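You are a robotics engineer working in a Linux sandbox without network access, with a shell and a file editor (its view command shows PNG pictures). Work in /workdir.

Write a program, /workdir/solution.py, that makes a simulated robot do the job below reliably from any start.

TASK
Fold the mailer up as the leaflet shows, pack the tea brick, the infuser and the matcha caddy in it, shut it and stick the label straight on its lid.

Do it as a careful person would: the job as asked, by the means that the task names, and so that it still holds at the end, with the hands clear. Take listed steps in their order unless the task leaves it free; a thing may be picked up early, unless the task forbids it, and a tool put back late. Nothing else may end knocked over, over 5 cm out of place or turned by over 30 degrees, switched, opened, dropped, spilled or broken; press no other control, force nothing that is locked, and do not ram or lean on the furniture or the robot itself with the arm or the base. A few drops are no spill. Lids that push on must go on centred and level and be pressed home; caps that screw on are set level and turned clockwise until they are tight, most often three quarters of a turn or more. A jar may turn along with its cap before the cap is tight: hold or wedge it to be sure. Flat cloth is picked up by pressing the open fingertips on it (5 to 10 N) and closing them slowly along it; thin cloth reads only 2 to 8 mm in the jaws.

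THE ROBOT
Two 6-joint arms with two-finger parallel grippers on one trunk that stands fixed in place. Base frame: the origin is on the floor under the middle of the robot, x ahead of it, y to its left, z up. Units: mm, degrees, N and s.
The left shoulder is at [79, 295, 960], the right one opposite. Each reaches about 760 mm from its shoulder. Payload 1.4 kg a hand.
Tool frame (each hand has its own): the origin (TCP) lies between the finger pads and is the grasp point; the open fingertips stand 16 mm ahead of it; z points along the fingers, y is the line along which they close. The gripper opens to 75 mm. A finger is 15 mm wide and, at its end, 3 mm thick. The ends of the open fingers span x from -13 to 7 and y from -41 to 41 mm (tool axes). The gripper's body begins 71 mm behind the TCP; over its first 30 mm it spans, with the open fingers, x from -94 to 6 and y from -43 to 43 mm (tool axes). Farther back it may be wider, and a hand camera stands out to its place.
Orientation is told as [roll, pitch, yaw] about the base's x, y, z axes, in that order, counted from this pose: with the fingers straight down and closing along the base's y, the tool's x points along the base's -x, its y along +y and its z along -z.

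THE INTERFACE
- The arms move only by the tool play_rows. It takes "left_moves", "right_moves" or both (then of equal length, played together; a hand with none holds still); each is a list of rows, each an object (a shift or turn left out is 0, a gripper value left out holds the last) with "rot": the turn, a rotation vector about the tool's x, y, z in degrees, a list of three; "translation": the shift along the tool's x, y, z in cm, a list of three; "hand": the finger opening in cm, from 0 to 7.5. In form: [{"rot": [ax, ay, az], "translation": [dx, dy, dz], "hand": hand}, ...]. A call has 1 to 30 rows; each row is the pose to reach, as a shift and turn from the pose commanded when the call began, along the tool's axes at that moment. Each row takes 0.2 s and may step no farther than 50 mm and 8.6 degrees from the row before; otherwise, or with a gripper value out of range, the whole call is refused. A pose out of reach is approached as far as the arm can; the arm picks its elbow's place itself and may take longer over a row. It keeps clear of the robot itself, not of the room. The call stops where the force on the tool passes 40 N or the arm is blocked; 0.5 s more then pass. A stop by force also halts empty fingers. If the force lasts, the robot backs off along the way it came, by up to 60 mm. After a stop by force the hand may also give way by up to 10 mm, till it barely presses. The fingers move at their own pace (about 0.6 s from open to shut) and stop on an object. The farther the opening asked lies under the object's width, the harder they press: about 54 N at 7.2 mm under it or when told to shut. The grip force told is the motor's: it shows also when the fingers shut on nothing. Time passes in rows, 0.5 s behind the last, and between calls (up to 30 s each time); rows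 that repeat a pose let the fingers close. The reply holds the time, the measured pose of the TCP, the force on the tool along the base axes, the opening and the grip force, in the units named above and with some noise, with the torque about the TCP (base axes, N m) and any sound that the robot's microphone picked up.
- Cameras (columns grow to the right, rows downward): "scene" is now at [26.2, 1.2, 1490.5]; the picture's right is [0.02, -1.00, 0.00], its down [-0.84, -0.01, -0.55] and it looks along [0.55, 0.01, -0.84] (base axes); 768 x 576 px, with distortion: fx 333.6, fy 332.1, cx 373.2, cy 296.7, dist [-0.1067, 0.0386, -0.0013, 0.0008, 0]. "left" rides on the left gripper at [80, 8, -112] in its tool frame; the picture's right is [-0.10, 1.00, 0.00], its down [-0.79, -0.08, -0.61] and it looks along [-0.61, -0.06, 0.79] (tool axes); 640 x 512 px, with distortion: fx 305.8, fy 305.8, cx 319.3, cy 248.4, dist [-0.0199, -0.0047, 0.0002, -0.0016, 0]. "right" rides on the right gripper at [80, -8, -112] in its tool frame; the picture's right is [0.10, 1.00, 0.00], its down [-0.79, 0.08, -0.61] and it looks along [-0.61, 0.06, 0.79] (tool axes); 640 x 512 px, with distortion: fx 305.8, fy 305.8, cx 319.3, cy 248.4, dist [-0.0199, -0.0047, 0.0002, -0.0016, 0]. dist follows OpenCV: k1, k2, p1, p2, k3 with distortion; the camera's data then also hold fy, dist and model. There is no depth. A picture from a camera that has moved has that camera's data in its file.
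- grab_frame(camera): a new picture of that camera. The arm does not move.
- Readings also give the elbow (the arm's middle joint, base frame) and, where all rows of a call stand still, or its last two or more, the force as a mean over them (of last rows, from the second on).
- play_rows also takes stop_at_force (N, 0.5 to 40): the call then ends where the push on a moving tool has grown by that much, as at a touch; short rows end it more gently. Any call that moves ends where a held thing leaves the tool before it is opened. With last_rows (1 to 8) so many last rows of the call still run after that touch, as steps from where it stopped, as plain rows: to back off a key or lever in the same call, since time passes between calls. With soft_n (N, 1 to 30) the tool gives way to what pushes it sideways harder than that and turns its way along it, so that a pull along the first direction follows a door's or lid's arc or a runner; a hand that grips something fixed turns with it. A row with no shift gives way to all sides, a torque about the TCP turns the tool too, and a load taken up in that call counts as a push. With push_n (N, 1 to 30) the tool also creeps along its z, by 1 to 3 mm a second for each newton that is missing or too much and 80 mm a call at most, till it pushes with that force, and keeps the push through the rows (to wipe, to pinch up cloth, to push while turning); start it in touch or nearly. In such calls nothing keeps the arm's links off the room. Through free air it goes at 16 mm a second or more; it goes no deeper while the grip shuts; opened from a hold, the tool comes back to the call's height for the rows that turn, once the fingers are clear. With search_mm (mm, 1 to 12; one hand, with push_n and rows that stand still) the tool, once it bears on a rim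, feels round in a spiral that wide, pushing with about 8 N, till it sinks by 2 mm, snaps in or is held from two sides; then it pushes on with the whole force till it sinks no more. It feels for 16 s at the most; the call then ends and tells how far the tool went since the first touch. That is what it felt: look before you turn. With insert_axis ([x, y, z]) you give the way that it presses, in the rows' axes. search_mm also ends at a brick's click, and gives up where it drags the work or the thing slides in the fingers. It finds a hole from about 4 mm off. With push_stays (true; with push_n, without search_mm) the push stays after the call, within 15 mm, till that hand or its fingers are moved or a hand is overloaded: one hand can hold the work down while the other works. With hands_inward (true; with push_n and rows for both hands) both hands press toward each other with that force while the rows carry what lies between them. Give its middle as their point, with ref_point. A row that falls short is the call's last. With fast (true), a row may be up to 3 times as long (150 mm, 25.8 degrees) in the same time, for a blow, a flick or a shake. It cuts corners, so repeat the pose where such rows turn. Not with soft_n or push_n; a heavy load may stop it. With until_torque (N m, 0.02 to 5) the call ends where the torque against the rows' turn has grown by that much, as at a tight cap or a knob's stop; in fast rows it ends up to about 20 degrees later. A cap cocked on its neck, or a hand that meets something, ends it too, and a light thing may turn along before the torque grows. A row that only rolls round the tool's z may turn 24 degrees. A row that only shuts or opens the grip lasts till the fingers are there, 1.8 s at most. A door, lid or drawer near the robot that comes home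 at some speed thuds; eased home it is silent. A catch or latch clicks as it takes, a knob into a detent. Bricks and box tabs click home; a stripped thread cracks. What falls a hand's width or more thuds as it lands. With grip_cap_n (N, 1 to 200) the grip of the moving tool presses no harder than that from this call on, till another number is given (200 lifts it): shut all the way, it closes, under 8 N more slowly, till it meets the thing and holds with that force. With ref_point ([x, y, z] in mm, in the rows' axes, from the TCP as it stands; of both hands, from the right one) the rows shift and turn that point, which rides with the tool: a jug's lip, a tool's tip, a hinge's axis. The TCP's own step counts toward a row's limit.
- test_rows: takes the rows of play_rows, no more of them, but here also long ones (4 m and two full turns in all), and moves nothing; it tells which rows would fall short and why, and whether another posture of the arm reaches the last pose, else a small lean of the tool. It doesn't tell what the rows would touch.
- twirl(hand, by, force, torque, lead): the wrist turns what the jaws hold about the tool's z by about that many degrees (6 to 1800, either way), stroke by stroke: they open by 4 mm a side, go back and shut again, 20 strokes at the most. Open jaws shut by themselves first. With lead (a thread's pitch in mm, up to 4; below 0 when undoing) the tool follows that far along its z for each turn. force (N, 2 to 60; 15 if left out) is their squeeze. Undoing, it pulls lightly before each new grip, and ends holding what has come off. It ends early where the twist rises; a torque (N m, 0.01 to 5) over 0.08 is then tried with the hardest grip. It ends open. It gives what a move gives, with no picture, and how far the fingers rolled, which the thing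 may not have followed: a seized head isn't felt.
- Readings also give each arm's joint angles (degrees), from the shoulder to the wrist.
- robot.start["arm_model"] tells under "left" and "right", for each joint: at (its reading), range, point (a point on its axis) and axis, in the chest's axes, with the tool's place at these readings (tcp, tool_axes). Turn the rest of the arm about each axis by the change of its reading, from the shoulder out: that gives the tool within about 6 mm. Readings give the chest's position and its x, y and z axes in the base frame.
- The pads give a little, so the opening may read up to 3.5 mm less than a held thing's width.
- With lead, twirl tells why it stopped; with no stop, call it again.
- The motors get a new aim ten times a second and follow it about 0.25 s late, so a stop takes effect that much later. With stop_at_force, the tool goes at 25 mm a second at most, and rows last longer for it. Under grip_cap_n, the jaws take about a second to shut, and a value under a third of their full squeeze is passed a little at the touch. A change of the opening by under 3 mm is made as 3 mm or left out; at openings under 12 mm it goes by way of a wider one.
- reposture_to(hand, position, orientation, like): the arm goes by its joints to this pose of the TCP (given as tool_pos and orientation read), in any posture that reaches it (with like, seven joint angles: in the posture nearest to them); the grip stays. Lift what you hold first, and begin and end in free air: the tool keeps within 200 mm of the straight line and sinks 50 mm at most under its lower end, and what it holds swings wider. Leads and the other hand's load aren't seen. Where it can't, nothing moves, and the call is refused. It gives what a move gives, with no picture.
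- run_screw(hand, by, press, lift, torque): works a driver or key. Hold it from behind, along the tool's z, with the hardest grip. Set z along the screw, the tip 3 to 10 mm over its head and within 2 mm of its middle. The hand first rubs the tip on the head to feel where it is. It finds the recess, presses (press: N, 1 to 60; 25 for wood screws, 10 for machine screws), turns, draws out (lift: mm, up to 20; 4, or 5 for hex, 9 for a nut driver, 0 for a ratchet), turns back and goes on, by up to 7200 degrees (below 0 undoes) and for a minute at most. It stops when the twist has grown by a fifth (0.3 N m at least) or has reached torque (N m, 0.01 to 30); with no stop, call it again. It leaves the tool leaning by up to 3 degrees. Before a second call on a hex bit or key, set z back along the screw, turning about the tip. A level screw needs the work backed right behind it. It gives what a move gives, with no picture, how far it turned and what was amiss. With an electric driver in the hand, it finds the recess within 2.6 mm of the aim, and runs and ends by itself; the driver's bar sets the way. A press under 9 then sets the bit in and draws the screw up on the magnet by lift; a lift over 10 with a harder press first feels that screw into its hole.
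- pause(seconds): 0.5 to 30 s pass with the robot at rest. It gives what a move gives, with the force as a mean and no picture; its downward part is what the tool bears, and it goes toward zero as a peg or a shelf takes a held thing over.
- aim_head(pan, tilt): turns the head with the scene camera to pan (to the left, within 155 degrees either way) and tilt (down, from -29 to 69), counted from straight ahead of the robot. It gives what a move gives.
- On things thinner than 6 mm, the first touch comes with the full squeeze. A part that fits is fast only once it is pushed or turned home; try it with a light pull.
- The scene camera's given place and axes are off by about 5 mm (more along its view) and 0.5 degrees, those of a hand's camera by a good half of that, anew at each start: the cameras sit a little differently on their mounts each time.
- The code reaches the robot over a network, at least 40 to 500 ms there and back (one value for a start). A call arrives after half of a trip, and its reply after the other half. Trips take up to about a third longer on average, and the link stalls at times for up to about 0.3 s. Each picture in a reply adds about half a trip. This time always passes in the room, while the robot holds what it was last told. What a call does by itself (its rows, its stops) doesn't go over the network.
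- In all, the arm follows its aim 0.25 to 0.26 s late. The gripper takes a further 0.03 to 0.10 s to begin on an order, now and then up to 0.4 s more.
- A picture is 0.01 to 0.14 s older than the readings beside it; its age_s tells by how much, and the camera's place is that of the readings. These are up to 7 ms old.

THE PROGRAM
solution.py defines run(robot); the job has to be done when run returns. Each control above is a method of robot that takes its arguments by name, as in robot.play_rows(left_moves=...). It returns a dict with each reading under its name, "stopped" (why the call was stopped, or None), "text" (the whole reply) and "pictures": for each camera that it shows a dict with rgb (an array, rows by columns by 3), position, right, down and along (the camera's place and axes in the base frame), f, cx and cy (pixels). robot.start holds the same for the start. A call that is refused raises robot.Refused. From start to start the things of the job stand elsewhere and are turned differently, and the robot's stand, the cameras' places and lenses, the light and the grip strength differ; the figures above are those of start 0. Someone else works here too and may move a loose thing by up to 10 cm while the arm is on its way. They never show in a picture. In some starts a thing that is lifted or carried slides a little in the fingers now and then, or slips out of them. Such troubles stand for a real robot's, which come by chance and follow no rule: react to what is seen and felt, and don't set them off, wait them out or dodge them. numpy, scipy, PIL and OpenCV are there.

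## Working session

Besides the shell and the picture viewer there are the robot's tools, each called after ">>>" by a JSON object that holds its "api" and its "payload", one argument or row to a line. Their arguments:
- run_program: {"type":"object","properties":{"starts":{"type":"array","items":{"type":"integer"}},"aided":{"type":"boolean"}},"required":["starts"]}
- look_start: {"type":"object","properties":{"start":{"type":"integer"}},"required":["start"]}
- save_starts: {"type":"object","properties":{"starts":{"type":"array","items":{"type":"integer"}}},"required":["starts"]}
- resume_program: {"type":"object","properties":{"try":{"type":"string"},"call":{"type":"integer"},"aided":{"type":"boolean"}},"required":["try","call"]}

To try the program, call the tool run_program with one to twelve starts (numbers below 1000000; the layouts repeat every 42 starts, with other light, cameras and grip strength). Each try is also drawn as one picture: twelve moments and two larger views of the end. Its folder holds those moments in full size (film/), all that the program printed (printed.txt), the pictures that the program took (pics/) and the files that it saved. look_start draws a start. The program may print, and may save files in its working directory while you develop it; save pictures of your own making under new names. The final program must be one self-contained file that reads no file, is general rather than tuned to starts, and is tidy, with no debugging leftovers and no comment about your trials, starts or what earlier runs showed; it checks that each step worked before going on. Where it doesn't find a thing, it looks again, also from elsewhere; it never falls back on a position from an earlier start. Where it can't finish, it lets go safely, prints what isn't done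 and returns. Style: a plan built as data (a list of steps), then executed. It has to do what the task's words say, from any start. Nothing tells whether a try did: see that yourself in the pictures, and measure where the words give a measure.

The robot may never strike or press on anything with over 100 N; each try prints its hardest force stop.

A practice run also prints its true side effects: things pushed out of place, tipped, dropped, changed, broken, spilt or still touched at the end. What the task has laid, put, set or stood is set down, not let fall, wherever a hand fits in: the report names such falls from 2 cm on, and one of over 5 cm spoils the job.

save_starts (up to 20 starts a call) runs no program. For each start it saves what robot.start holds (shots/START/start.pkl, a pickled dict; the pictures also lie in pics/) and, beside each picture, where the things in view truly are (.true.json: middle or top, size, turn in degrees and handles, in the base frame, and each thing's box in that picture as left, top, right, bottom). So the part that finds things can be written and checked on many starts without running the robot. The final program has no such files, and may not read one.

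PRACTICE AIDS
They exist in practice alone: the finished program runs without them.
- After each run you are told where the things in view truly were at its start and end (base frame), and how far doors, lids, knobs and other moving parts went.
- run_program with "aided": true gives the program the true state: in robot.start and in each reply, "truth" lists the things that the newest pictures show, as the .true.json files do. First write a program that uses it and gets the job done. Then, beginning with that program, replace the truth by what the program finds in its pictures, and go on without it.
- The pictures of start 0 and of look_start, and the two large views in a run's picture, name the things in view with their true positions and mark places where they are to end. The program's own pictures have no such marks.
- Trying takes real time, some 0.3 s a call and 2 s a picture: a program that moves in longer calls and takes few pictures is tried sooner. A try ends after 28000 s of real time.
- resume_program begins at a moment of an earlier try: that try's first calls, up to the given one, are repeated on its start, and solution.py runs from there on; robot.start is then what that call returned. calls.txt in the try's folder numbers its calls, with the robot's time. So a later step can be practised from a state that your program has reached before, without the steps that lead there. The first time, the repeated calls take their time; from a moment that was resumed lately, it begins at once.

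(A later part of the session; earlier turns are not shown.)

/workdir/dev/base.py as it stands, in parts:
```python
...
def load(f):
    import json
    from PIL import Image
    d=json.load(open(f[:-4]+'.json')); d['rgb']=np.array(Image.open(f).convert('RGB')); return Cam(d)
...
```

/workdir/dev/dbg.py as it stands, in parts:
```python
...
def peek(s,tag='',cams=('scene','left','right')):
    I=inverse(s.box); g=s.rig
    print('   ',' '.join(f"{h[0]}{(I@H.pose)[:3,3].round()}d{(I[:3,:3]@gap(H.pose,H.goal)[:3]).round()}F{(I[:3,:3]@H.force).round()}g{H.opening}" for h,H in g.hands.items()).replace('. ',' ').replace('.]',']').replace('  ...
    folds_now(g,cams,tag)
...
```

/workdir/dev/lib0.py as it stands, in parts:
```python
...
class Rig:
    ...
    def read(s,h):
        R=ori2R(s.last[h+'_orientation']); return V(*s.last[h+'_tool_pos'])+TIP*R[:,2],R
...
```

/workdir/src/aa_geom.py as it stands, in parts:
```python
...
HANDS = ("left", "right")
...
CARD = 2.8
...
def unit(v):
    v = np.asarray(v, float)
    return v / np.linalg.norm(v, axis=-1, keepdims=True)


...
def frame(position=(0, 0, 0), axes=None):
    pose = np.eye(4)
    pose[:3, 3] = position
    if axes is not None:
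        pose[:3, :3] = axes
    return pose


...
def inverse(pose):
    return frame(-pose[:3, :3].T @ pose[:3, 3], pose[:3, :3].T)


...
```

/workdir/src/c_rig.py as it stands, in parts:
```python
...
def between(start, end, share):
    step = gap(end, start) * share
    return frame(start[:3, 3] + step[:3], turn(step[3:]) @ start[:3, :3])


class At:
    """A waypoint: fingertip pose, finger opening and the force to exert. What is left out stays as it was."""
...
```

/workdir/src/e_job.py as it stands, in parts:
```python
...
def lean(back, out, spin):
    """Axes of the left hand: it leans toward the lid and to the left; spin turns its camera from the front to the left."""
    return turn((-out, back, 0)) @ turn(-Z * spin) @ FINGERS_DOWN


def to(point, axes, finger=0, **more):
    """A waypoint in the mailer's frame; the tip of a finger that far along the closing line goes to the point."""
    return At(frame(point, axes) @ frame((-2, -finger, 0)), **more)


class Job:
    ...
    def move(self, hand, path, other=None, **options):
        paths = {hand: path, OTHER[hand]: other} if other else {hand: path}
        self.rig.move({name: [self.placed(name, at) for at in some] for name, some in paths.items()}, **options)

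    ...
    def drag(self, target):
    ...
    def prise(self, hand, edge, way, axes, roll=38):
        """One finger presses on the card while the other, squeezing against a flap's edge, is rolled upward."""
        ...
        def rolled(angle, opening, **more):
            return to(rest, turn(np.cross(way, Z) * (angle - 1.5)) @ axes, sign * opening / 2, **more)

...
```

```bash
cd /workdir && cat src/b_camera.py src/c_rig.py src/e_job.py
```

```text
# ---------------------------------------------------------------- pictures


class Picture:
    """A picture with its camera; pose holds the camera's right, down and along axes."""

    def __init__(self, data):
        axes = Rotation.from_matrix(np.column_stack([data["right"], data["down"], data["along"]])).as_matrix()
        self.pose = frame(data["position"], axes)
        self.focal = vec(data["f"], data.get("fy", data["f"]))
        self.centre = vec(data["cx"], data["cy"])
        self.dist = np.array(data.get("dist", np.zeros(5)), float)
        self.rgb = np.ascontiguousarray(data["rgb"])

    def placed(self, pose):
        other = copy.copy(self)
        other.pose = pose
        return other

    def project(self, points):
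        local = (np.asarray(points, float) - self.pose[:3, 3]) @ self.pose[:3, :3]
        depth = np.maximum(local[..., 2], 1)
        x, y = local[..., 0] / depth, local[..., 1] / depth
        k1, k2, p1, p2, k3 = self.dist
        r = np.minimum(x * x + y * y, 3)
        a, b = np.clip(x, -2, 2), np.clip(y, -2, 2)
        bent = [x * k + 2 * p1 * a * b + p2 * (r + 2 * a * a), y * k + p1 * (r + 2 * b * b) + 2 * p2 * a * b]
        return np.stack(bent, -1) * self.focal + self.centre

    def rays(self, pixels):
        matrix = np.array([[self.focal[0], 0, self.centre[0]], [0, self.focal[1], self.centre[1]], [0, 0, 1]])
        pixels = np.asarray(pixels, float).reshape(-1, 1, 2)
        flat = cv2.undistortPointsIter(pixels, matrix, self.dist, None, None, (3, 30, 1e-6)).reshape(-1, 2)
        return np.c_[flat, np.ones(len(flat))] @ self.pose[:3, :3].T

    def on_level(self, pixels, height):
        rays = self.rays(pixels)
        return self.pose[:3, 3] + rays * ((height - self.pose[2, 3]) / np.minimum(rays[:, 2], -1e-3))[:, None]

    def shows(self, pixels, border=5):
        return ((pixels > border) & (pixels < vec(*self.rgb.shape[1::-1]) - 1 - border)).all(-1)


def sample(image, pixels):
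    return ndimage.map_coordinates(image, [pixels[..., 1], pixels[..., 0]], order=1, mode="nearest")


def card_colours(rgb):
    """Brightness, warmth and the mask of brown card."""
    red, green, blue = cv2.split(cv2.GaussianBlur(rgb.astype(np.float32), (0, 0), 0.7))
    light = (red + green + blue) / 3
    warm = red - blue
    mask = (warm > 0.17 * (light + 25)) & (light > 22) & (green > blue + 0.3 * warm) & (green < red)
    return light, warm, mask.astype(np.uint8)


def card_outline(picture, near):
    """Places and outward normals of the edge between the table and the card nearest to a point."""
    light, warm, mask = card_colours(picture.rgb)
    _, labels, stats, middles = cv2.connectedComponentsWithStats(cv2.morphologyEx(mask, cv2.MORPH_OPEN, np.ones((3, 3))))
    if len(stats) < 2:
        return np.zeros((0, 2)), np.zeros((0, 2))
    mask = labels == 1 + stats[1:, cv2.CC_STAT_AREA].argmax()
    contours = cv2.findContours(mask.astype(np.uint8), cv2.RETR_LIST, cv2.CHAIN_APPROX_NONE)[0]
    pixels = np.vstack([contour[:, 0] for contour in contours]).astype(float)
    pixels = pixels[picture.shows(pixels)]
    soft = cv2.GaussianBlur(warm, (0, 0), 1.2)
    normals = unit(1e-6 - np.c_[tuple(sample(cv2.Sobel(soft, cv2.CV_32F, *way), pixels) for way in ((1, 0), (0, 1)))])
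    steps = np.arange(-3.5, 3.6, 0.5)
    profile = sample(warm, pixels[:, None] + steps[:, None] * normals[:, None])
    inside, outside = profile[:, :2].mean(1, keepdims=True), profile[:, -2:].mean(1, keepdims=True)
    shift = steps[0] - 0.25 + 0.5 * np.clip((profile - outside) / (inside - outside + 1e-6), 0, 1).sum(1)
    beyond = sample(light, pixels[:, None] + vec(3, 5, 8)[:, None] * normals[:, None]).max(1)
    clean = ((inside - outside)[:, 0] > 0.6 * np.median(warm[mask])) & (beyond > 0.75 * np.median(light[mask]))
    return (pixels + shift[:, None] * normals)[clean], normals[clean]


def along_edges(polygons, step):
    """Points along closed polygons, with the directions of their edges."""
    points, ways = [], []
    for polygon in polygons:
        for a, b in zip(polygon, np.roll(polygon, -1, 0)):
            count = max(1, int(np.linalg.norm(b - a) / step))
            points.append(a + np.outer((np.arange(count) + 0.5) / count, b - a))
            ways.append(np.tile(unit(b - a), (count, 1)))
    return np.vstack(points), np.vstack(ways)


BLANK_HALF = [
    (-99.5, 0), (-101, 5.5), (-105, 9.3), (-110, 11), (-110, 90), (-108, 90), (-106.5, 116.5), (-92.7, 140),
    (-62.5, 140), (-59, 136), (-56.7, 137), (-56.7, 148), (-53.3, 148), (-50.5, 207), (50.5, 207), (53.3, 148),
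    (56.7, 148), (56.7, 137), (59, 136), (62.5, 140), (92.7, 140), (106.5, 116.5), (108, 90), (110.3, 90),
    (110.5, 82), (113.3, 82), (115, 91), (120, 99.5), (126, 106.3), (133, 111.7), (145, 119.5), (158.5, 127),
    (195, 127), (210, 83), (218, 82), (218, 77), (245, 77), (253.4, 75.3), (260.6, 70.6), (265.3, 63.4),
    (267, 55), (267, 0)]
BLANK = np.array(BLANK_HALF + [(u, -v) for u, v in BLANK_HALF[-2:0:-1]], float)
SLOTS = [(np.array([(17.2, 83.5), (41, 83.5), (41, 88.6), (17.2, 88.6)]) * (a, b))[::a * b]
         for a in (1, -1) for b in (1, -1)]
BLANK_POINTS, BLANK_WAYS = along_edges([BLANK] + SLOTS, 0.5)


def fit_blank(picture, blank, vary, spread, scales):
    """Fits the flat blank's outline. vary(x) gives the poses of camera and blank; returns x and the share that fits."""
    pixels, normals = card_outline(picture, blank[:3, 3])
    x = np.zeros(len(spread))
    if len(pixels) < 100:
        return x, 0.0
    ahead = pixels + normals[:, ::-1] * (-1, 1)
    for scale in scales:
        camera, pose = vary(x)
        view = picture.placed(inverse(pose) @ camera)
        seen = view.on_level(pixels, CARD)[:, :2]
        ways = unit(view.on_level(ahead, CARD)[:, :2] - seen)
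        weight = 1.5 * min(scale, 10)
        far, index = cKDTree(np.c_[BLANK_POINTS, weight * BLANK_WAYS]).query(np.c_[seen, weight * ways])
        close = far < 3 * scale + 3
        if close.sum() < 50:
            return x, 0.0
        points = np.c_[BLANK_POINTS[index[close]], np.full(close.sum(), CARD)]
        steps = np.c_[BLANK_WAYS[index[close]], np.zeros(close.sum())]
        across = unit(view.project(points + steps) - view.project(points))[:, ::-1] * (-1, 1)

        def misfit(trial):
            camera, pose = vary(trial)
            off = picture.placed(camera).project(carry(pose, points)) - pixels[close]
            return np.r_[(off * across).sum(1), np.tile(0.3 * scale * trial / spread, int(3 * scale))]

        result = least_squares(misfit, x, loss="cauchy", f_scale=scale, max_nfev=5)
        x = result.x
    return x, (np.abs(result.fun[:close.sum()]) < 1).sum() / len(pixels)


def camera_from_blank(picture, blank):
    """The true pose of a camera that sees the flat blank, or None."""
    x, share = fit_blank(picture, blank, lambda x: (picture.pose @ nudge(x), blank), vec(10, 10, 10, 4, 4, 4),
                         (30, 20, 12, 8, 5, 3, 2, 1, 0.7, 0.5, 0.5))
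    return picture.pose @ nudge(x) if share > 0.65 else None


def fingertip_pixels(pictures):
    """Where the ends of the two open fingers show in a hand camera's pictures."""
    red = np.median([picture.rgb[175:270, :, 0] for picture in pictures], 0).astype(np.float32)
    tips = []
    for left in (205, 360):
        patch = cv2.resize(red[:, left:left + 75], None, fx=4, fy=4, interpolation=cv2.INTER_CUBIC)
        dark = patch < (np.percentile(patch, 5) + np.percentile(patch, 70)) / 2
        _, labels, stats, _ = cv2.connectedComponentsWithStats(dark.astype(np.uint8))
        rows, columns = np.nonzero(labels == 1 + stats[1:, cv2.CC_STAT_AREA].argmax())
        tips.append((left + (columns[:300].mean() - 1.5) / 4, 175 + (rows[:300].mean() - 1.5) / 4))
    return np.array(tips)


# ---------------------------------------------------------------- moving the hands


class Trouble(Exception):
    """A step did not work."""


MID_ANGLES = vec(0, 38, 95, 38, 0, 0)
JOINT_STIFFNESS = vec(80, 80, 80, 10, 10, 10)
JOINT_LAG = vec(0.25, 0.85, 0.55, 0.45, 0.45, 0.35)
FINGER_ENDS = np.array([(5, 39.7, 0), (5, -39.7, 0)])
# Joint offsets, joint gains, place of the arm's foot, place of the camera, sag of the wrist.
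ERROR_MEAN = np.r_[0, 1, -0.3, 1, 0, 0, -1, -0.3, -0.2, -0.33, -0.45, -0.13, 0, 0, 0, 0, -0.7, 0, np.zeros(6), 0, 0]
ERROR_SPREAD = np.r_[1, 1.5, 1.5, 3, 2, 2, 0.4, [0.25] * 5, 10, 5, 5, 0.6, 0.6, 0.3, [2] * 3, [0.25] * 3, 0.2, 0.2]


class Hand:
    """One arm: what was commanded, what is read, and where its fingertips truly are."""

    def __init__(self, name, reply):
        self.name = name
        self.error = ERROR_MEAN.copy()
        self.mount = None
        self.lag, self.bias, self.way = JOINT_LAG.copy(), np.zeros(6), np.zeros(6)
        self.take(reply)
        self.grip = self.opening
        self.start_from_reading()

    def take(self, reply):
        axes = Rotation.from_euler("xyz", reply[self.name + "_orientation"], degrees=True).as_matrix() @ FINGERS_DOWN
        self.reading = frame(vec(*reply[self.name + "_tool_pos"]) + TIP * axes[:, 2], axes)
        self.angles = arm_angles(self.name, self.reading)
        self.opening = reply[self.name + "_opening"]
        self.force = vec(*reply[self.name + "_ft_force"])

    def start_from_reading(self):
        self.command, self.aim = self.reading, self.angles
        self.way, self.push = np.zeros(6), np.zeros(3)

    def joint_error(self, q, error):
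        middle = MID_ANGLES - 38 * SIDE[self.name] * np.eye(6)[0]
        pitch = q[1] + q[2] + q[3] - 90
        sag = vec(0, 0, 0, error[24] * cos(pitch), error[25] * sin(pitch) * sin(q[4]), 0)
        return error[:6] + error[6:12] * (q - middle) / 50 + sag

    def foot_error(self, error):
        foot = frame(vec(60, 300 * SIDE[self.name], 920))
        return foot @ nudge(error[12:18]) @ inverse(foot)

    def true_pose(self, q, error=None):
        error = self.error if error is None else error
        return self.foot_error(error) @ arm_chain(self.name, q + self.joint_error(q, error))[0]

    def angles_for(self, pose):
        wanted = arm_angles(self.name, inverse(self.foot_error(self.error)) @ pose)
        q = wanted
        for _ in range(2):
            q = wanted - self.joint_error(q, self.error)
        return q

    @property
    def pose(self):
        return self.true_pose(self.angles)

    @property
    def goal(self):
        return self.true_pose(self.aim)

    @property
    def camera(self):
        return self.pose @ self.mount @ nudge(self.error[18:24])

    def calibrate(self, sightings, picture, tips):
        """Fits the arm's errors to (joint angles, true camera pose) pairs; returns the typical misfit in mm."""
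        def misfit(x):
            error = ERROR_MEAN + x * ERROR_SPREAD
            mount = self.mount @ nudge(error[18:24])
            poses = [gap(camera @ inverse(mount), self.true_pose(q, error)) / np.repeat([0.6, 0.15], 3)
                     for q, camera in sightings]
            ends = picture.placed(mount).project(FINGER_ENDS)
            return np.r_[np.ravel(poses), np.ravel(ends[ends[:, 0].argsort()] - tips) / 0.4, x]

        first = least_squares(misfit, np.zeros(len(ERROR_MEAN)))
        result = least_squares(misfit, first.x, loss="soft_l1", f_scale=2)
        self.error = ERROR_MEAN + result.x * ERROR_SPREAD
        return 0.6 * np.linalg.norm(result.fun[:6 * len(sightings)].reshape(-1, 6)[:, :3], axis=1)


def between(start, end, share):
    step = gap(end, start) * share
    return frame(start[:3, 3] + step[:3], turn(step[3:]) @ start[:3, :3])


class At:
    """A waypoint: fingertip pose, finger opening and the force to exert. What is left out stays as it was."""

    def __init__(self, pose=None, grip=None, push=None, speed=None, rows=1):
        self.pose, self.grip, self.speed, self.rows = pose, grip, speed, rows
        self.push = None if push is None else np.zeros(3) + push

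    def after(self, last):
        fields = zip((self.pose, self.grip, self.push), (last.pose, last.grip, last.push))
        return At(*(old if new is None else new for new, old in fields), self.speed, self.rows)

    def rows_from(self, last, speed):
        shift, twist = np.linalg.norm(gap(self.pose, last.pose).reshape(2, 3), axis=1)
        change = np.linalg.norm(self.push - last.push)
        return int(np.ceil(max(shift / (0.2 * (self.speed or speed)), twist / 7, change / 4, self.rows)))

    def toward(self, end, share):
        return At(between(self.pose, end.pose, share), end.grip, self.push + share * (end.push - self.push))


class Rig:
    """Moves the fingertips along true poses, leading each joint by what its friction holds back."""

    def __init__(self, robot):
        self.robot = robot
        self.reply = robot.start if "left_tool_pos" in robot.start else robot.pause(seconds=0.5)
        self.hands = {name: Hand(name, self.reply) for name in HANDS}
        self.heard = ""

    def take(self, reply):
        self.reply = reply
        self.heard += reply["text"]
        for hand in self.hands.values():
            hand.take(reply)

    def move(self, paths, speed=150, **options):
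        """Paths list waypoints for each hand; the hands go through them in step."""
        rows = {name: [] for name in paths}
        now = {name: At(self.hands[name].goal, self.hands[name].grip, self.hands[name].push) for name in paths}
        for index in range(max(map(len, paths.values()))):
            then = {name: (path[index] if index < len(path) else At()).after(now[name]) for name, path in paths.items()}
            count = max(then[name].rows_from(now[name], speed) for name in paths)
            for name in paths:
                rows[name] += [now[name].toward(then[name], (k + 1) / count) for k in range(count)]
            now = then
        for first in range(0, len(rows[name]), 30):
            self.play({name: some[first:first + 30] for name, some in rows.items()}, options)

    def play(self, rows, options):
        moves, states = {}, {}
        for name, some in rows.items():
            hand = self.hands[name]
            origin = inverse(hand.command @ frame(-TIP * Z))
            aim, way, command = hand.aim, hand.way, hand.command
            moves[name + "_moves"] = []
            for at in some:
                q = hand.angles_for(at.pose)
                way = np.clip(way + (q - aim) / 0.15, -1, 1)
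                aim = q
                strain = np.degrees(arm_levers(name, q).T @ at.push / JOINT_STIFFNESS)
                if (q < JOINT_LOW - 3).any() or (q > JOINT_HIGH + 3).any():
                    raise Trouble(f"the {name} hand cannot reach {at.pose[:3, 3].round()}")
                led = arm_chain(name, np.clip(q + hand.bias + hand.lag * way + strain, JOINT_LOW, JOINT_HIGH - 1))[0]
                size = (np.linalg.norm(gap(led, command).reshape(2, 3), axis=1) / (47, 8.5)).max()
                command = led if size <= 1 else between(command, led, 1 / size)
                row = origin @ command @ frame(-TIP * Z)
                moves[name + "_moves"].append({"translation": (row[:3, 3] / 10).tolist(),
                                               "rot": rotvec(row[:3, :3]).tolist(), "hand": float(at.grip) / 10})
            states[name] = (aim, way, command, at.grip, at.push)
        self.take(self.robot.play_rows(**moves, **options))
        for name, state in states.items():
            hand = self.hands[name]
            hand.aim, hand.way, hand.command, hand.grip, hand.push = state
        if self.reply["stopped"] or "out of reach" in self.reply["text"]:
            for name in rows:
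                self.hands[name].start_from_reading()
            raise Trouble(self.reply["stopped"] or [l for l in self.reply["text"].split("\n") if "out of reach" in l][0])

    def look(self, camera):
        picture = Picture(self.robot.grab_frame(camera=camera)["pictures"][camera])
        if camera in HANDS:
            hand = self.hands[camera]
            if hand.mount is None:
                hand.mount = inverse(hand.reading) @ picture.pose
            return picture.placed(hand.camera)
        return picture


# ---------------------------------------------------------------- working on the mailer

MIRROR = np.diag([1.0, -1.0, 1.0, 1.0])


def lean(back, out, spin):
    """Axes of the left hand: it leans toward the lid and to the left; spin turns its camera from the front to the left."""
    return turn((-out, back, 0)) @ turn(-Z * spin) @ FINGERS_DOWN


def to(point, axes, finger=0, **more):
    """A waypoint in the mailer's frame; the tip of a finger that far along the closing line goes to the point."""
    return At(frame(point, axes) @ frame((-2, -finger, 0)), **more)


class Job:
    def __init__(self, rig):
        self.rig = rig
        self.hands = rig.hands
        self.box = frame((400, 0, TABLE))
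        self.folds = {}

    def placed(self, hand, at):
        """Paths are written for the left hand; the right hand takes their mirror image."""
        mirror = np.eye(4) if hand == "left" else MIRROR
        at = copy.copy(at)
        if at.pose is not None:
            at.pose = self.box @ mirror @ at.pose @ mirror
        if at.push is not None:
            at.push = (self.box @ mirror)[:3, :3] @ at.push
        return at

    def move(self, hand, path, other=None, **options):
        paths = {hand: path, OTHER[hand]: other} if other else {hand: path}
        self.rig.move({name: [self.placed(name, at) for at in some] for name, some in paths.items()}, **options)

    def park(self):
        self.rig.move({hand: [At(frame((380, s * max(300, 290 + s * self.box[1, 3]), 890), lean(-25, s * 10, s * 20)))]
                       for hand, s in SIDE.items()}, speed=220)

    def hold(self, hand, point=(0, 55), axes=lean(0, 35, 90), grip=55, force=22):
        self.move(hand, [to((*point, 110), axes, grip=grip, speed=220), to((*point, 12), axes),
                         to((*point, CARD), axes, speed=25), At(push=-force * Z)])

    def let_go(self, hand):
        self.rig.move({hand: [At(push=0, rows=3), At(frame(100 * Z) @ self.hands[hand].goal)]})

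    def drag(self, target):
        hand = "left" if self.box[1, 3] + target[1, 3] > 0 else "right"
        self.hold(hand, (0, 30), force=9)
        goal = target @ inverse(self.box) @ self.hands[hand].goal
        self.rig.move({hand: [At(goal, rows=8), At(push=0, rows=8)]}, speed=60)
        self.let_go(hand)
        self.box = target
        self.locate()

    def prise(self, hand, edge, way, axes, roll=38):
        """One finger presses on the card while the other, squeezing against a flap's edge, is rolled upward."""
        way = vec(*way, 0)
        rest, sign = vec(*edge, CARD) - 70 * way, -np.sign(axes[:, 1] @ way)

        def rolled(angle, opening, **more):
            return to(rest, turn(np.cross(way, Z) * (angle - 1.5)) @ axes, sign * opening / 2, **more)

        start = rolled(0, 75, speed=20)
        self.move(hand, [At(frame(70 * Z) @ start.pose, 75, speed=220), At(frame(10 * Z) @ start.pose), start,
                         At(push=-27 * Z), rolled(0, 69, grip=40, rows=6), rolled(3, 69, rows=3)], grip_cap_n=10)
        width = self.hands[hand].opening
        self.move(hand, [rolled(22, width - 2, rows=10), rolled(roll, width - 8, rows=6)], grip_cap_n=14)
        self.peek('prise')
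        self.move(hand, [At(grip=75, rows=3)], grip_cap_n=200)
        self.let_go(hand)

    def raise_back(self):
        def wing(back, lid, bend, out=0, tilt=0, **more):
            pose = inverse(panel_pose("front", {"front": tilt})) @ panel_pose("left wing", {"back": back, "lid": lid, "left wing": bend})
            along = -vec(sin(22), cos(22), 0)
            return At(pose @ frame(vec(170, 98, CARD / 2) - out * along, np.column_stack([np.cross(-Z, along), -Z, along])), **more)

        self.hold("right", (-88, 50), lean(-20, 25, 45), grip=0, force=12)
        self.peek('seesaw')
        at = wing(0, 0, 26, tilt=11).pose
        self.move("left", [At(frame((-10, 50, 30)) @ at, 50, speed=220), At(frame((-5, 45, 3)) @ at), At(at, speed=60), At(grip=0, rows=6)])
        self.peek('pinch')
        self.rig.move({"right": [At(push=0, rows=3), At(frame(40 * Z) @ self.hands["right"].goal)]})
        low = lean(-35, 0, 0)
        self.move("right", [to((-38, 35, 45), low, grip=70), to((-38, 35, 15), low)])
        self.move("left", [wing(22, 0, 24)], [to((-38, 35, CARD), low, speed=25), At(push=-22 * Z)])
        self.peek('held')
        for back, lid, bend in ((55, 0, 13), (90, -10, 3), (130, -30, -2), (168, -60, -7), (130, -45, 0), (90, -25, 3)):
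            self.move("left", [wing(back, lid, bend)], speed=60)
            self.peek(f'{back},{lid}')
        self.move("left", [At(grip=50, rows=3), wing(90, -25, 3, out=60)])
        self.let_go("right")
```

```bash
cd /workdir && for f in dev/dbg.py dev/cal.py dev/e.py dev/mk.sh dev/l dev/all.py dev/model.py dev/fake.py dev/mont.py; do echo "=== $f"; cat $f; done
```

```text
=== dev/dbg.py

import time,pickle,os,sys,traceback
np.set_printoptions(precision=1,suppress=True,linewidth=170)
class Spy:
    """dev wrapper: counts calls, keeps the truth, prints odd lines"""
    def __init__(s,robot,n=0):
        s._r=robot; s.start=robot.start; s.Refused=robot.Refused; s.n=n; s.T={t['name']:t for t in robot.start.get('truth',[])}; s.t0=time.time(); s.all=dict(s.T)
    def __getattr__(s,name):
        def f(**k):
            r=getattr(s._r,name)(**k); s.n+=1
            if name=='grab_frame':
                s.T={t['name']:t for t in r.get('truth',[])}; s.all.update(s.T)
            else:
                extra=[l for l in r['text'].split('\n') if not l.startswith(('t:','left_','right_','chest','head','left joints','right joints'))]
                if extra: print('   NOTE',s.n,extra)
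            return r
        return f
    def say(s,tag=''):
        T=s.T; ab=lambda k:''.join(w[0] for w in k.split()[1:])
        print(f'  [{s.n}] {tag}',' '.join(f"{ab(k)}={t['now']:.0f}" for k,t in T.items() if 'now' in t and abs(t['now'])>1),(T['mailer']['centre'],T['mailer']['yaw'],T['mailer']['tilt']) if 'mailer' in T else '')
    def box(s):
        m=s.all['mailer']; return frame(vec(*m['centre'][:2],TABLE),turn(Z*(m['yaw']+90)))
def show(g,h,B=np.eye(4),tag=''):
    H=g.hands[h]; I=inverse(B); print(f"  {tag} {h[0]} aim{(I@H.goal)[:3,3]} at{(I@H.pose)[:3,3]} F{I[:3,:3]@H.force} g{H.opening}")
def save(g,tag='',**more):
    pickle.dump(dict(n=g.robot.n,hands={h:H.__dict__ for h,H in g.hands.items()},all=g.robot.all,**more),open(f'state_{g.robot.n}.pkl','wb')); print('SAVED',g.robot.n,tag,f"t={g.reply['t']:.0f} real={time.time()-g.robot.t0:.0f}")
def begin(robot):
    import base64
    robot=Spy(robot); g=Rig(robot); S={}
    if STATE:
        S=pickle.loads(base64.b64decode(STATE)); robot.n+=S['n']; robot.all={**S['all'],**robot.T}
        for h in HANDS: g.hands[h].__dict__.update(S['hands'][h])
        g.take(g.reply)
    return robot,g,S
def ang(g,*names,cams=('scene',)):
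    T={}
    for c in cams:
        g.look(c); T.update(g.robot.T)
        if all('mailer '+n in T for n in names): break
    return ','.join(f"{T['mailer '+n]['now']:.1f}" if 'mailer '+n in T else '?' for n in names)
NAMES={'front':'front wall','back':'back wall','lid':'lid','tuck':'tuck flap',**{f'{s} {a}':f'{s} {b}' for s in HANDS for a,b in (('front ear','front ear'),('back ear','back ear'),('outer','outer wall'),('top','wall top'),('inner','inner wall'),('wing','lid wing'))}}
def folds_now(g,cams=('scene',),tag=None):
    T={}
    for c in cams: g.look(c); T.update(g.robot.T)
    f={k:g.robot.all['mailer '+n]['now'] for k,n in NAMES.items() if 'mailer '+n in g.robot.all}
    m=g.robot.all['mailer']
    if tag is not None: print(g.robot.n,tag,' '.join(f"{''.join(w[0] for w in k.split())}={v:.0f}{'' if 'mailer '+NAMES[k] in T else '?'}" for k,v in f.items() if abs(v)>1.5),m['centre'],m['yaw']+90,m['tilt'],'' if 'mailer' in T else '?')
    return f
def attitude(heading, pitch=0, roll=0):
    return turn(Z * heading) @ turn(-Y * pitch) @ turn(X * roll) @ FINGERS_DOWN
def _locate(s):
    s.park(); s.folds=folds_now(s.rig,tag='locate'); s.box=s.rig.robot.box()
Job.locate=_locate
def peek(s,tag='',cams=('scene','left','right')):
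    I=inverse(s.box); g=s.rig
    print('   ',' '.join(f"{h[0]}{(I@H.pose)[:3,3].round()}d{(I[:3,:3]@gap(H.pose,H.goal)[:3]).round()}F{(I[:3,:3]@H.force).round()}g{H.opening}" for h,H in g.hands.items()).replace('. ',' ').replace('.]',']').replace('  ',' '))
    folds_now(g,cams,tag)
Job.peek=peek
def start(robot):
    robot,g,S=begin(robot); j=Job(g); j.__dict__.update(S.get('job',{}))
    if 'job' not in S and 'mailer' in robot.all: j.box=robot.box()
    sys.stdout=open('log.txt','w',1)
    return j
def keep(j,tag=''): save(j.rig,tag,job={k:v for k,v in j.__dict__.items() if k!='rig'})
=== dev/cal.py
VIEWS=[(0,10,0,-40,0,110),(5,30,20,-20,30,70),(30,25,-20,-10,0,60),(45,0,10,-10,60,110),(60,40,0,10,0,70),(85,20,25,40,40,90),(90,5,-15,30,90,120),(110,30,-10,50,20,60)]
def calibrate(g,B,h):
    s=SIDE[h]; H=g.hands[h]; S=[];P=[];lag=[]
    for k,(hd,pi,ro,u,v,z) in enumerate(VIEWS):
        pose=frame(B[:3,3]+vec(u,s*v,z),attitude(-s*hd,pi,s*ro))
        if joint_room(h,pose)<5: print('skip',k); continue
        g.move({h:([At(frame(60*Z)@pose)] if k==0 else [])+[At(pose),At()]},speed=200)
        p=g.look(h); P.append(p); c=camera_from_blank(p,B)
        lag.append((H.way.copy(),arm_angles(h,H.command)-H.angles))
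        if c is not None:
            S.append((H.angles,c)); e=gap(c,H.camera); m=H.calibrate(S,p,fingertip_pixels(P))
    print(H.error,m)
    return S
=== dev/e.py
def run(robot):
    j=start(robot); j.locate()
    j.drag(frame((415,-33,TABLE),turn(Z*22)))
    j.prise('left',(-110,30),(-1,0),lean(0,20,90)); j.locate(); keep(j,'prised')
    j.raise_back(); j.locate(); keep(j,'back')
=== dev/mk.sh
cd /workdir; (cat src/*.py; if [ -n "$1" ]; then echo "STATE='$(base64 -w0 runs/$1/state_$2.pkl)'"; else echo "STATE=None"; fi; cat dev/dbg.py dev/cal.py dev/e.py) > solution.py; python3 -m py_compile solution.py
=== dev/l
#!/bin/sh
cd /workdir; n=$(ls runs | tail -1 | cut -d_ -f1); for d in runs/${n}_*; do echo "== $d"; cat $d/log.txt | tail -${1:-200}; done
=== dev/all.py
import glob,pickle,sys,json
for f in sorted(glob.glob('/workdir/src/*.py'))+['/workdir/dev/model.py']: exec(compile(open(f).read(),f,'exec'))
np.set_printoptions(precision=1,suppress=True,linewidth=170)
=== dev/model.py
from scipy.spatial import ConvexHull
import itertools
def boxpts(x,y,z): return np.array(list(itertools.product(x,y,z)),float)
def cyl(c,ax,r,l0,l1,n=12):
    ax=unit(ax); a=unit(np.cross(ax,(0.3,0.5,0.81))); b=np.cross(ax,a); t=np.arange(n)*360/n
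    ring=r*(np.outer(cos(t),a)+np.outer(sin(t),b)); return np.vstack([c+ring+l*ax for l in (l0,l1)])
FING=np.vstack([boxpts((-2,6),(0,2.5),(0,)),boxpts((-13,7),(0,4),(-10,)),boxpts((-76,3),(0,22),(-70,))])
def hand_parts(h,grip):
    s=SIDE[h]
    return dict(fa=FING+(0,grip/2,0),fb=(FING+(0,grip/2,0))*(1,-1,1),
      slide=boxpts((-86,3),(-max(grip/2+22,40),max(grip/2+22,40)),(-72,-84)),body=boxpts((-92,4),(-43,43),(-87,-110)),
      motor=cyl(vec(-44,0,0),Z,31,-110,-212),cam=boxpts((66,96),(8*s-14,8*s+14),(-122,-154)),stalk=np.vstack([boxpts((80,),(8*s-5,8*s+5),(-135,-145)),boxpts((-20,),(-5,5),(-135,-145))]))
def _samples(poly):
    poly=np.array(poly,float); e=along_edges([poly],4)[0]; lo,hi=poly.min(0),poly.max(0)
    G=np.stack(np.meshgrid(np.arange(lo[0]+3,hi[0],7),np.arange(lo[1]+3,hi[1],7)),-1).reshape(-1,2)
    G=G[[cv2.pointPolygonTest(np.float32(poly),tuple(map(float,g)),False)>0 for g in G]]
    P=np.vstack([poly,e,G]); return np.c_[P,np.full(len(P),1.4)]
PSAMP={k:_samples(v[3]) for k,v in PANELS.items()}
import functools
@functools.lru_cache(None)
def hulls(h,grip):
    out={}
    for k,v in hand_parts(h,grip).items():
        c=ConvexHull(v); E=np.unique(np.round(c.equations,4),axis=0)
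        pts=np.vstack([v]+[v[a]+np.outer((0.25,.5,.75),v[b]-v[a]) for s in c.simplices for a,b in ((s[0],s[1]),(s[1],s[2]),(s[0],s[2])) if np.linalg.norm(v[a]-v[b])>35])
        out[k]=(E,np.unique(np.round(pts,1),axis=0))
    return out
def to_hand(h,grip,pose,pts):
    L=carry(inverse(pose),pts); return {k:(L@E[:,:3].T+E[:,3]).max(1).min() for k,(E,_) in hulls(h,round(grip)).items()}
def arm_spheres(h,pose):
    q=arm_angles(h,pose); _,(sh,el,cu,wr,mo)=arm_chain(h,q)
    S=[(cu,48),(wr,33),(wr+0.8*(mo-wr),38),((cu+wr)/2+0.5*(mo-wr),35)]+[(cu+t*(el-cu),38) for t in (.2,.4,.6,.8,1)]
    return np.array([s[0] for s in S]),np.array([s[1] for s in S])
def box_sd(P,lo,hi):
    d=np.maximum(vec(*lo)-P,P-vec(*hi)); return np.linalg.norm(np.maximum(d,0),axis=1)+np.minimum(d.max(1),0)
def clear(h,pose,grip,B,folds=None,other=None,feeder=250):
    """world pose; returns dict of clearances"""
    H=hulls(h,round(grip)); body=carry(pose,np.vstack([p for k,(E,p) in H.items() if k[0]!='f'])); C,r=arm_spheres(h,pose); o={}
    q=arm_angles(h,pose); m=np.minimum(q-JOINT_LOW,JOINT_HIGH-q); o['J%d'%(m.argmin()+1)]=m.min()
    o['table']=min(body[:,2].min(),(C[:,2]-r).min())-TABLE
    P=np.vstack([body,C[:4]]); R=np.r_[np.zeros(len(body)),r[:4]]
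    o['plate']=(box_sd(P,(-200,-400,800),(165,400,862))-R).min()-9
    y=B[1,3]; o['feeder']=(box_sd(P,(260,y-feeder-170,700),(620,y-feeder,817))-R).min()
    o['tray']=(box_sd(P,(220,y+245,700),(660,y+520,770))-R).min()
    if folds is not None:
        for k in PANELS:
            d=to_hand(h,grip,pose,carry(B@panel_pose(k,folds),PSAMP[k])); p=min(d,key=d.get); o[k+'/'+p]=d[p]-1.4
    if other is not None:
        op,og=other; oh=OTHER[h]; C2,r2=arm_spheres(oh,op)
        d=[(np.linalg.norm(C[:,None]-C2,axis=2)-r[:,None]-r2).min()]
        for (a,ag,ap),(b,bg,bp,c,rr) in (((h,grip,pose),(oh,og,op,C2,r2)),((oh,og,op),(h,grip,pose,C,r))):
            A=carry(ap,np.vstack([p for E,p in hulls(a,round(ag)).values()]))
            d.append(min(to_hand(b,bg,bp,A).values())); d.append((np.linalg.norm(A[:,None]-c,axis=2)-rr).min())
        o['arm']=min(d)
    return o
def brief(o,lim=10): return ' '.join(f'{k}={v:.0f}' for k,v in sorted(o.items(),key=lambda t:t[1]) if v<lim)
=== dev/fake.py
# offline: runs job methods on a perfect robot and prints least clearances
exec(open('/workdir/dev/all.py').read())
class Fake:
    class Refused(Exception): pass
    def __init__(s):
        s.p={h:frame((380,300*SIDE[h],890),lean(-25,10*SIDE[h],20*SIDE[h])) for h in HANDS}; s.g={h:75. for h in HANDS}; s.start=s.reply(); s.t=0
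    def reply(s):
        r=dict(text='',stopped=None,t=0)
        for h in HANDS:
            r[h+'_tool_pos']=(s.p[h]@frame(-TIP*Z))[:3,3]; r[h+'_orientation']=Rotation.from_matrix(s.p[h][:3,:3]@FINGERS_DOWN).as_euler('xyz',degrees=True)
            r[h+'_opening']=68 if s.g[h]==40 else max(s.g[h],2.); r[h+'_ft_force']=(0,0,0)
        return r
WORST={}; ROWS=[0]
def fake_play(g,rows,options):
    f=g.robot; n=len(next(iter(rows.values()))); ROWS[0]+=n+3
    import traceback; where=[x for x in traceback.extract_stack() if '/src/' in x.filename and x.name not in('move',)]
    where='>'.join(f'{x.name}:{x.lineno}' for x in where[-2:])
    for i in range(n):
        for h,some in rows.items(): f.p[h],f.g[h]=some[i].pose,some[i].grip
        if i%2 and i<n-1: continue
        for h in rows:
            for k,v in clear(h,f.p[h],f.g[h],J.box,None,(f.p[OTHER[h]],f.g[OTHER[h]]),FEEDER[0]).items():
                key=(where,h[0],k); WORST[key]=min(WORST.get(key,99),v)
    g.take(f.reply())
    for h,some in rows.items():
        H=g.hands[h]; H.aim=H.angles; H.grip=some[-1].grip; H.push=some[-1].push; H.command=f.p[h]
Rig.play=fake_play; Job.peek=lambda *a,**k:None; Job.locate=lambda s,*a,**k:s.park(); ERROR_MEAN[:]=0; FEEDER=[260]
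Hand.goal=property(lambda s:J.rig.robot.p[s.name])
def trial(fn,poses,lim=8):
    global J
    for x,y,yaw in poses:
        J=Job(Rig(Fake())); J.box=frame((x,y,TABLE),turn(Z*yaw)); WORST.clear(); ROWS[0]=0; fn(J)
        print((x,y,yaw),f'{ROWS[0]/5:.0f}s',' | '.join(f'{w} {h} {k}={v:.0f}' for (w,h,k),v in WORST.items() if v<lim))
=== dev/mont.py
import sys
from PIL import Image, ImageDraw
# usage: mont.py cols width [crop=l,t,r,b] files...
cols=int(sys.argv[1]); w=int(sys.argv[2]); fs=sys.argv[3:]; crop=None
if fs[0].startswith('crop='): crop=tuple(map(int,fs[0][5:].split(','))); fs=fs[1:]
ims=[]
for f in fs:
    a=Image.open(f).convert('RGB')
    if a.size==(640,512): a=a.rotate(180).crop((0,100,640,512))
    elif crop: a=a.crop(crop)
    a=a.resize((w,int(a.size[1]*w/a.size[0])),Image.LANCZOS); ImageDraw.Draw(a).text((3,3),f.split('/')[-1][:-4],fill=(255,255,0)); ims.append(a)
h=max(a.size[1] for a in ims)
im=Image.new('RGB',(cols*w,h*((len(ims)+cols-1)//cols)))
for i,a in enumerate(ims): im.paste(a,((i%cols)*w,(i//cols)*h))
im.save('/tmp/a.png')
```

View /workdir/start0/pics/000_scene.png

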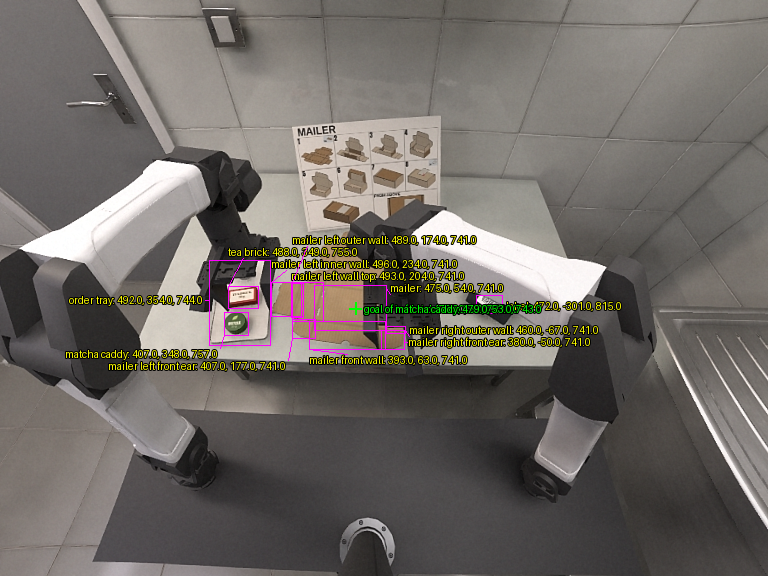

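```bash
cd /workdir && ls runs && ls runs/026_start1 runs/026_start1/film runs/026_start1/pics && cat runs/026_start1/log.txt; cat runs/026_start1/printed.txt | head -50; python3 -c "
import json
d=json.load(open('shots/1/pics/000_scene.true.json'))
print(json.dumps(d)[:5000])"
```

```text
002_start4
003_start1
004_start1
004_start16
004_start9
005_start1
006_start1
007_start1
008_start1
009_start1
010_start1
011_start1
012_start1
013_start1
014_start1
015_start1
016_start1
017_start1
018_start1
019_start1
020_start1
021_start1
022_start1
023_start1
024_start1
025_start1
026_start1
runs/026_start1:
calls.txt
film
film.png
log.txt
pics
printed.txt
solution.py

runs/026_start1/film:
00_46s.png
01_51s.png
02_51s.png
03_52s.png
04_60s.png
05_60s.png
06_66s.png
07_66s.png
08_66s.png
09_71s.png
10_71s.png
11_71s.png

runs/026_start1/pics:
044_scene.json
044_scene.png
051_scene.json
051_scene.png
33 locate  [392.0, -33.0, 741.0] 1.0 0 
38 locate  [405.0, -26.0, 742.0] 2.0 0 
   NOTE 39 ['stops so far: 1, the hardest at 40 N', 'stopped in row 26 (left hand): the force on the tool passed its limit at 40 N (the readings are from after the stop); the commanded pose is now the measured one']
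Traceback (most recent call last):
  File "solution.py", line 686, in run
    j.prise('left',(-110,30),(-1,0),lean(0,20,90)); j.locate(); keep(j,'prised')
    ~~~~~~~^^^^^^^^^^^^^^^^^^^^^^^^^^^^^^^^^^^^^^^
  File "solution.py", line 576, in prise
    self.move(hand, [At(frame(70 * Z) @ start.pose, 75, speed=220), At(frame(10 * Z) @ start.pose), start,
    ~~~~~~~~~^^^^^^^^^^^^^^^^^^^^^^^^^^^^^^^^^^^^^^^^^^^^^^^^^^^^^^^^^^^^^^^^^^^^^^^^^^^^^^^^^^^^^^^^^^^^^
  File "solution.py", line 545, in move
    self.rig.move({name: [self.placed(name, at) for at in some] for name, some in paths.items()}, **options)
    ~~~~~~~~~~~~~^^^^^^^^^^^^^^^^^^^^^^^^^^^^^^^^^^^^^^^^^^^^^^^^^^^^^^^^^^^^^^^^^^^^^^^^^^^^^^^^^^^^^^^^^^^
  File "solution.py", line 469, in move
    self.play({name: some[first:first + 30] for name, some in rows.items()}, options)
    ~~~~~~~~~^^^^^^^^^^^^^^^^^^^^^^^^^^^^^^^^^^^^^^^^^^^^^^^^^^^^^^^^^^^^^^^^^^^^^^^^
  File "solution.py", line 499, in play
    raise Trouble(self.reply["stopped"] or [l for l in self.reply["text"].split("\n") if "out of reach" in l][0])
<run_path>.Trouble: stopped in row 26 (left hand): the force on the tool passed its limit at 40 N (the readings are from after the stop); the commanded pose is now the measured one
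{"time_s": 0.0, "things": [{"name": "mailer", "centre": [392.0, -33.0, 741.0], "size": [186.0, 111.0, 3.0], "yaw": -89.0, "tilt": 0, "foot_top_z": [740.0, 743.0], "box": [364, 310, 455, 363]}, {"name": "tea brick", "centre": [466.0, 345.0, 755.0], "size": [76.0, 46.0, 19.0], "yaw": -75.0, "tilt": 0, "foot_top_z": [746.0, 765.0], "box": [225, 277, 262, 303]}, {"name": "mailer inside", "top": [396.0, -33.0, 743.0], "size": [142.0, 84.0], "yaw": -89.0}, {"name": "infuser", "centre": [546.0, 365.0, 757.0], "size": [44.0, 44.0, 23.0], "yaw": -79.0, "tilt": 0, "foot_top_z": [746.0, 769.0], "box": [233, 250, 254, 269]}, {"name": "matcha caddy", "centre": [386.0, 338.0, 757.0], "size": [55.0, 55.0, 22.0], "yaw": -79.0, "tilt": 0, "foot_top_z": [746.0, 768.0], "box": [223, 308, 251, 334]}, {"name": "label", "centre": [458.0, -340.0, 815.0], "size": [58.0, 86.0, 0.0], "yaw": -92.0, "tilt": 0, "foot_top_z": [814.0, 816.0], "box": [547, 283, 579, 322]}, {"name": "label feeder", "centre": [498.0, -341.0, 777.0], "size": [120.0, 118.0, 75.0], "yaw": -92.0, "tilt": 0, "foot_top_z": [740.0, 815.0], "box": [519, 262, 591, 326]}, {"name": "mailer right inner wall", "centre": [396.0, -215.0, 741.0], "handles": [[396.0, -235.0, 741.0]], "moves": "turns", "axis": [-1.0, -0.02, 0.0], "pivot": [395.0, -188.0, 741.0], "now": 0.0, "shut_open": [90.0, 0.0], "box": [481, 317, 512, 363]}, {"name": "mailer right wall top", "centre": [395.0, -185.0, 741.0], "moves": "turns", "axis": [-1.0, -0.02, 0.0], "pivot": [395.0, -182.0, 741.0], "now": 0.0, "shut_open": [90.0, 0.0], "box": [478, 317, 486, 363]}, {"name": "order tray", "centre": [470.0, 349.0, 744.0], "size": [150.0, 260.0, 9.0], "yaw": -79.0, "tilt": 0, "foot_top_z": [740.0, 749.0], "box": [204, 243, 278, 346]}, {"name": "mailer right front ear",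 "centre": [313.0, -149.0, 741.0], "handles": [[317.0, -168.0, 741.0]], "moves": "turns", "axis": [-1.0, -0.02, 0.0], "pivot": [310.0, -125.0, 741.0], "now": -0.0, "shut_open": [90.0, 0.0], "box": [454, 364, 480, 387]}, {"name": "mailer right outer wall", "centre": [395.0, -154.0, 741.0], "moves": "turns", "axis": [-1.0, -0.02, 0.0], "pivot": [394.0, -127.0, 741.0], "now": -0.0, "shut_open": [90.0, 0.0], "box": [453, 314, 483, 365]}, {"name": "mailer right back ear", "centre": [476.0, -146.0, 741.0], "handles": [[473.0, -165.0, 741.0]], "moves": "turns", "axis": [-1.0, -0.02, 0.0], "pivot": [478.0, -121.0, 741.0], "now": 0.0, "shut_open": [90.0, 0.0], "box": [451, 294, 474, 315]}, {"name": "mailer front wall", "centre": [309.0, -35.0, 741.0], "moves": "turns", "axis": [-0.02, 1.0, 0.0], "pivot": [336.0, -35.0, 741.0], "now": 0.0, "shut_open": [90.0, 0.0], "box": [363, 357, 455, 389]}]}
```

View /workdir/runs/026_start1/film.png

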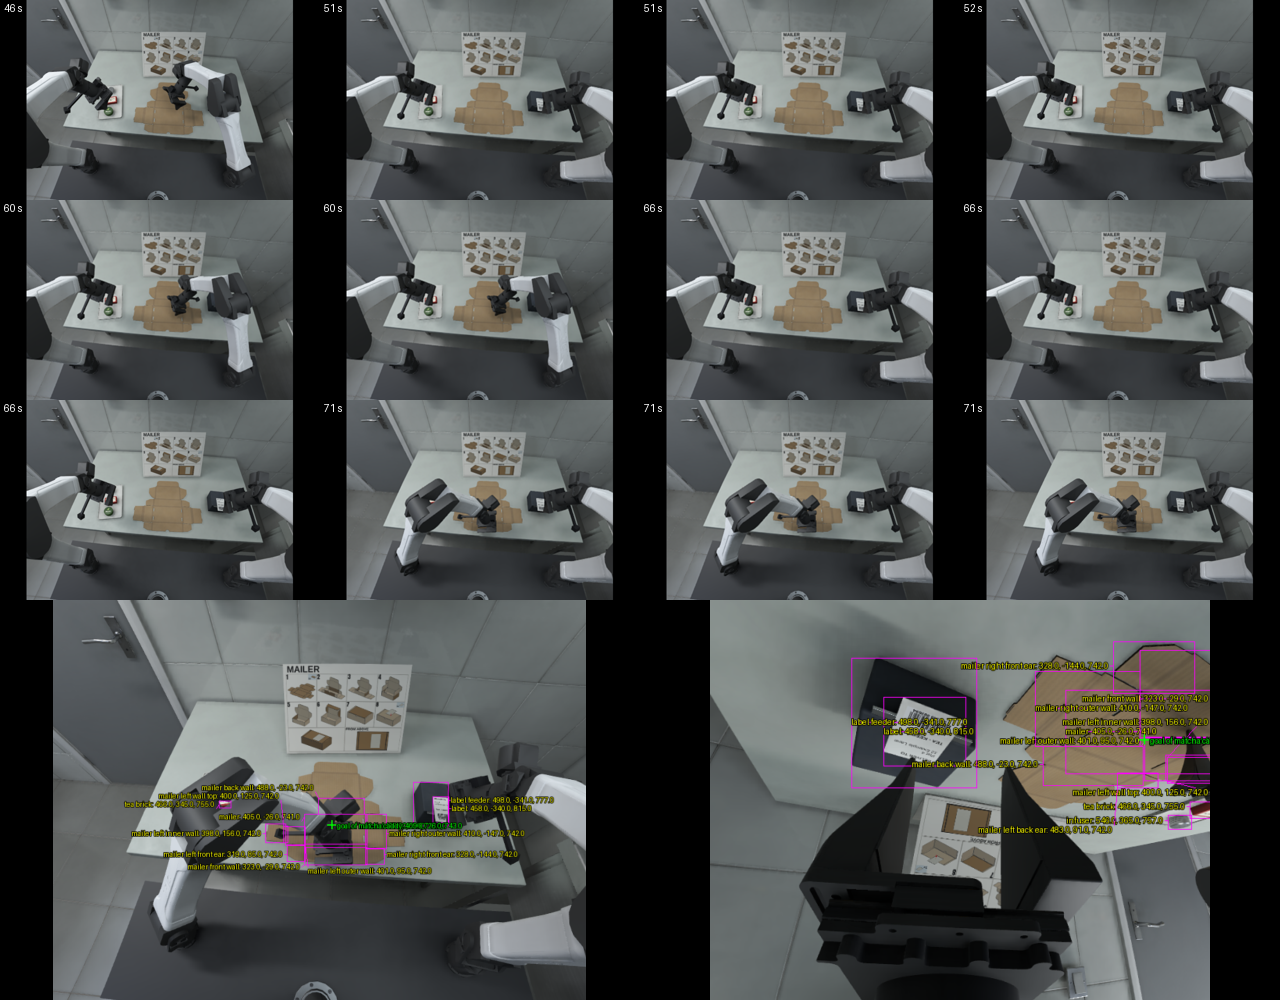

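```bash
cd /workdir && ls pics | head -30; ls runs/002_start4/pics runs/003_start1/pics | head -60
```

```text
runs/002_start4/pics:
000_left.json
000_left.png
000_right.json
000_right.png
000_scene.json
000_scene.png
002_scene.json
002_scene.png
005_left.json
005_left.png
006_scene.json
006_scene.png

runs/003_start1/pics:
000_left.json
000_left.png
000_right.json
000_right.png
000_scene.json
000_scene.png
003_right.json
003_right.png
005_right.json
005_right.png
008_right.json
008_right.png
020_right.json
020_right.png
026_right.json
026_right.png
028_right.json
028_right.png
031_right.json
031_right.png
033_right.json
033_right.png
035_right.json
035_right.png
036_scene.json
036_scene.png
038_right.json
038_right.png
```

```bash
cd /workdir && python3 - <<'E'
import re
s=open('src/e_job.py').read()
a=s.index("    def drag(self, target):"); b=s.index("    def prise(")
s=s[:a]+'''    def drag(self, target, spot=(0, 115)):
        """Both hands press on the card and slide it."""
        axes = lean(-15, 25, 45)
        down = [to((*spot, 70), axes, grip=0, speed=220), to((*spot, 12), axes), to((*spot, CARD), axes, speed=25),
                At(push=-7 * Z)]
        self.move("left", down, down)
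        paths = {}
        for hand in HANDS:
            start = self.hands[hand].goal
            stops = [between(self.box, target, share) @ inverse(self.box) @ start for share in (0.5, 1)]
            way = unit(stops[1][:3, 3] - start[:3, 3] + 1e-6)
            paths[hand] = [At(frame(stop[:3, 3], start[:3, :3]), push=2.5 * way - 7 * Z, rows=4) for stop in stops]
            paths[hand] += [At(rows=2), At(push=0, rows=6), At(frame(50 * Z) @ paths[hand][-1].pose, speed=120)]
        self.rig.move(paths, speed=60)
        self.box = target
        self.locate()

    def press(self, hand, force):
        """Sets the downward push by what the arm feels."""
        arm = self.hands[hand]
        self.rig.move({hand: [At(push=arm.push - Z * np.clip(force - np.linalg.norm(arm.force), -6, 10), rows=2)]})

'''+s[b:]
s=s.replace('''At(frame(10 * Z) @ start.pose), start,
                         At(push=-27 * Z), rolled(0, 69, grip=40, rows=6), rolled(3, 69, rows=3)], grip_cap_n=10)''','''At(frame(10 * Z) @ start.pose), start,
                         At(push=-17 * Z)])
        self.peek('down', ())
        self.press(hand, 28)
        self.peek('pressed', ())
        self.move(hand, [rolled(0, 69, grip=40, rows=6), rolled(3, 69, rows=3)], grip_cap_n=10)
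        self.peek('pinched', ())''')
open('src/e_job.py','w').write(s)
E
sh dev/mk.sh 006_start1 31
```

```text
(no output)
```

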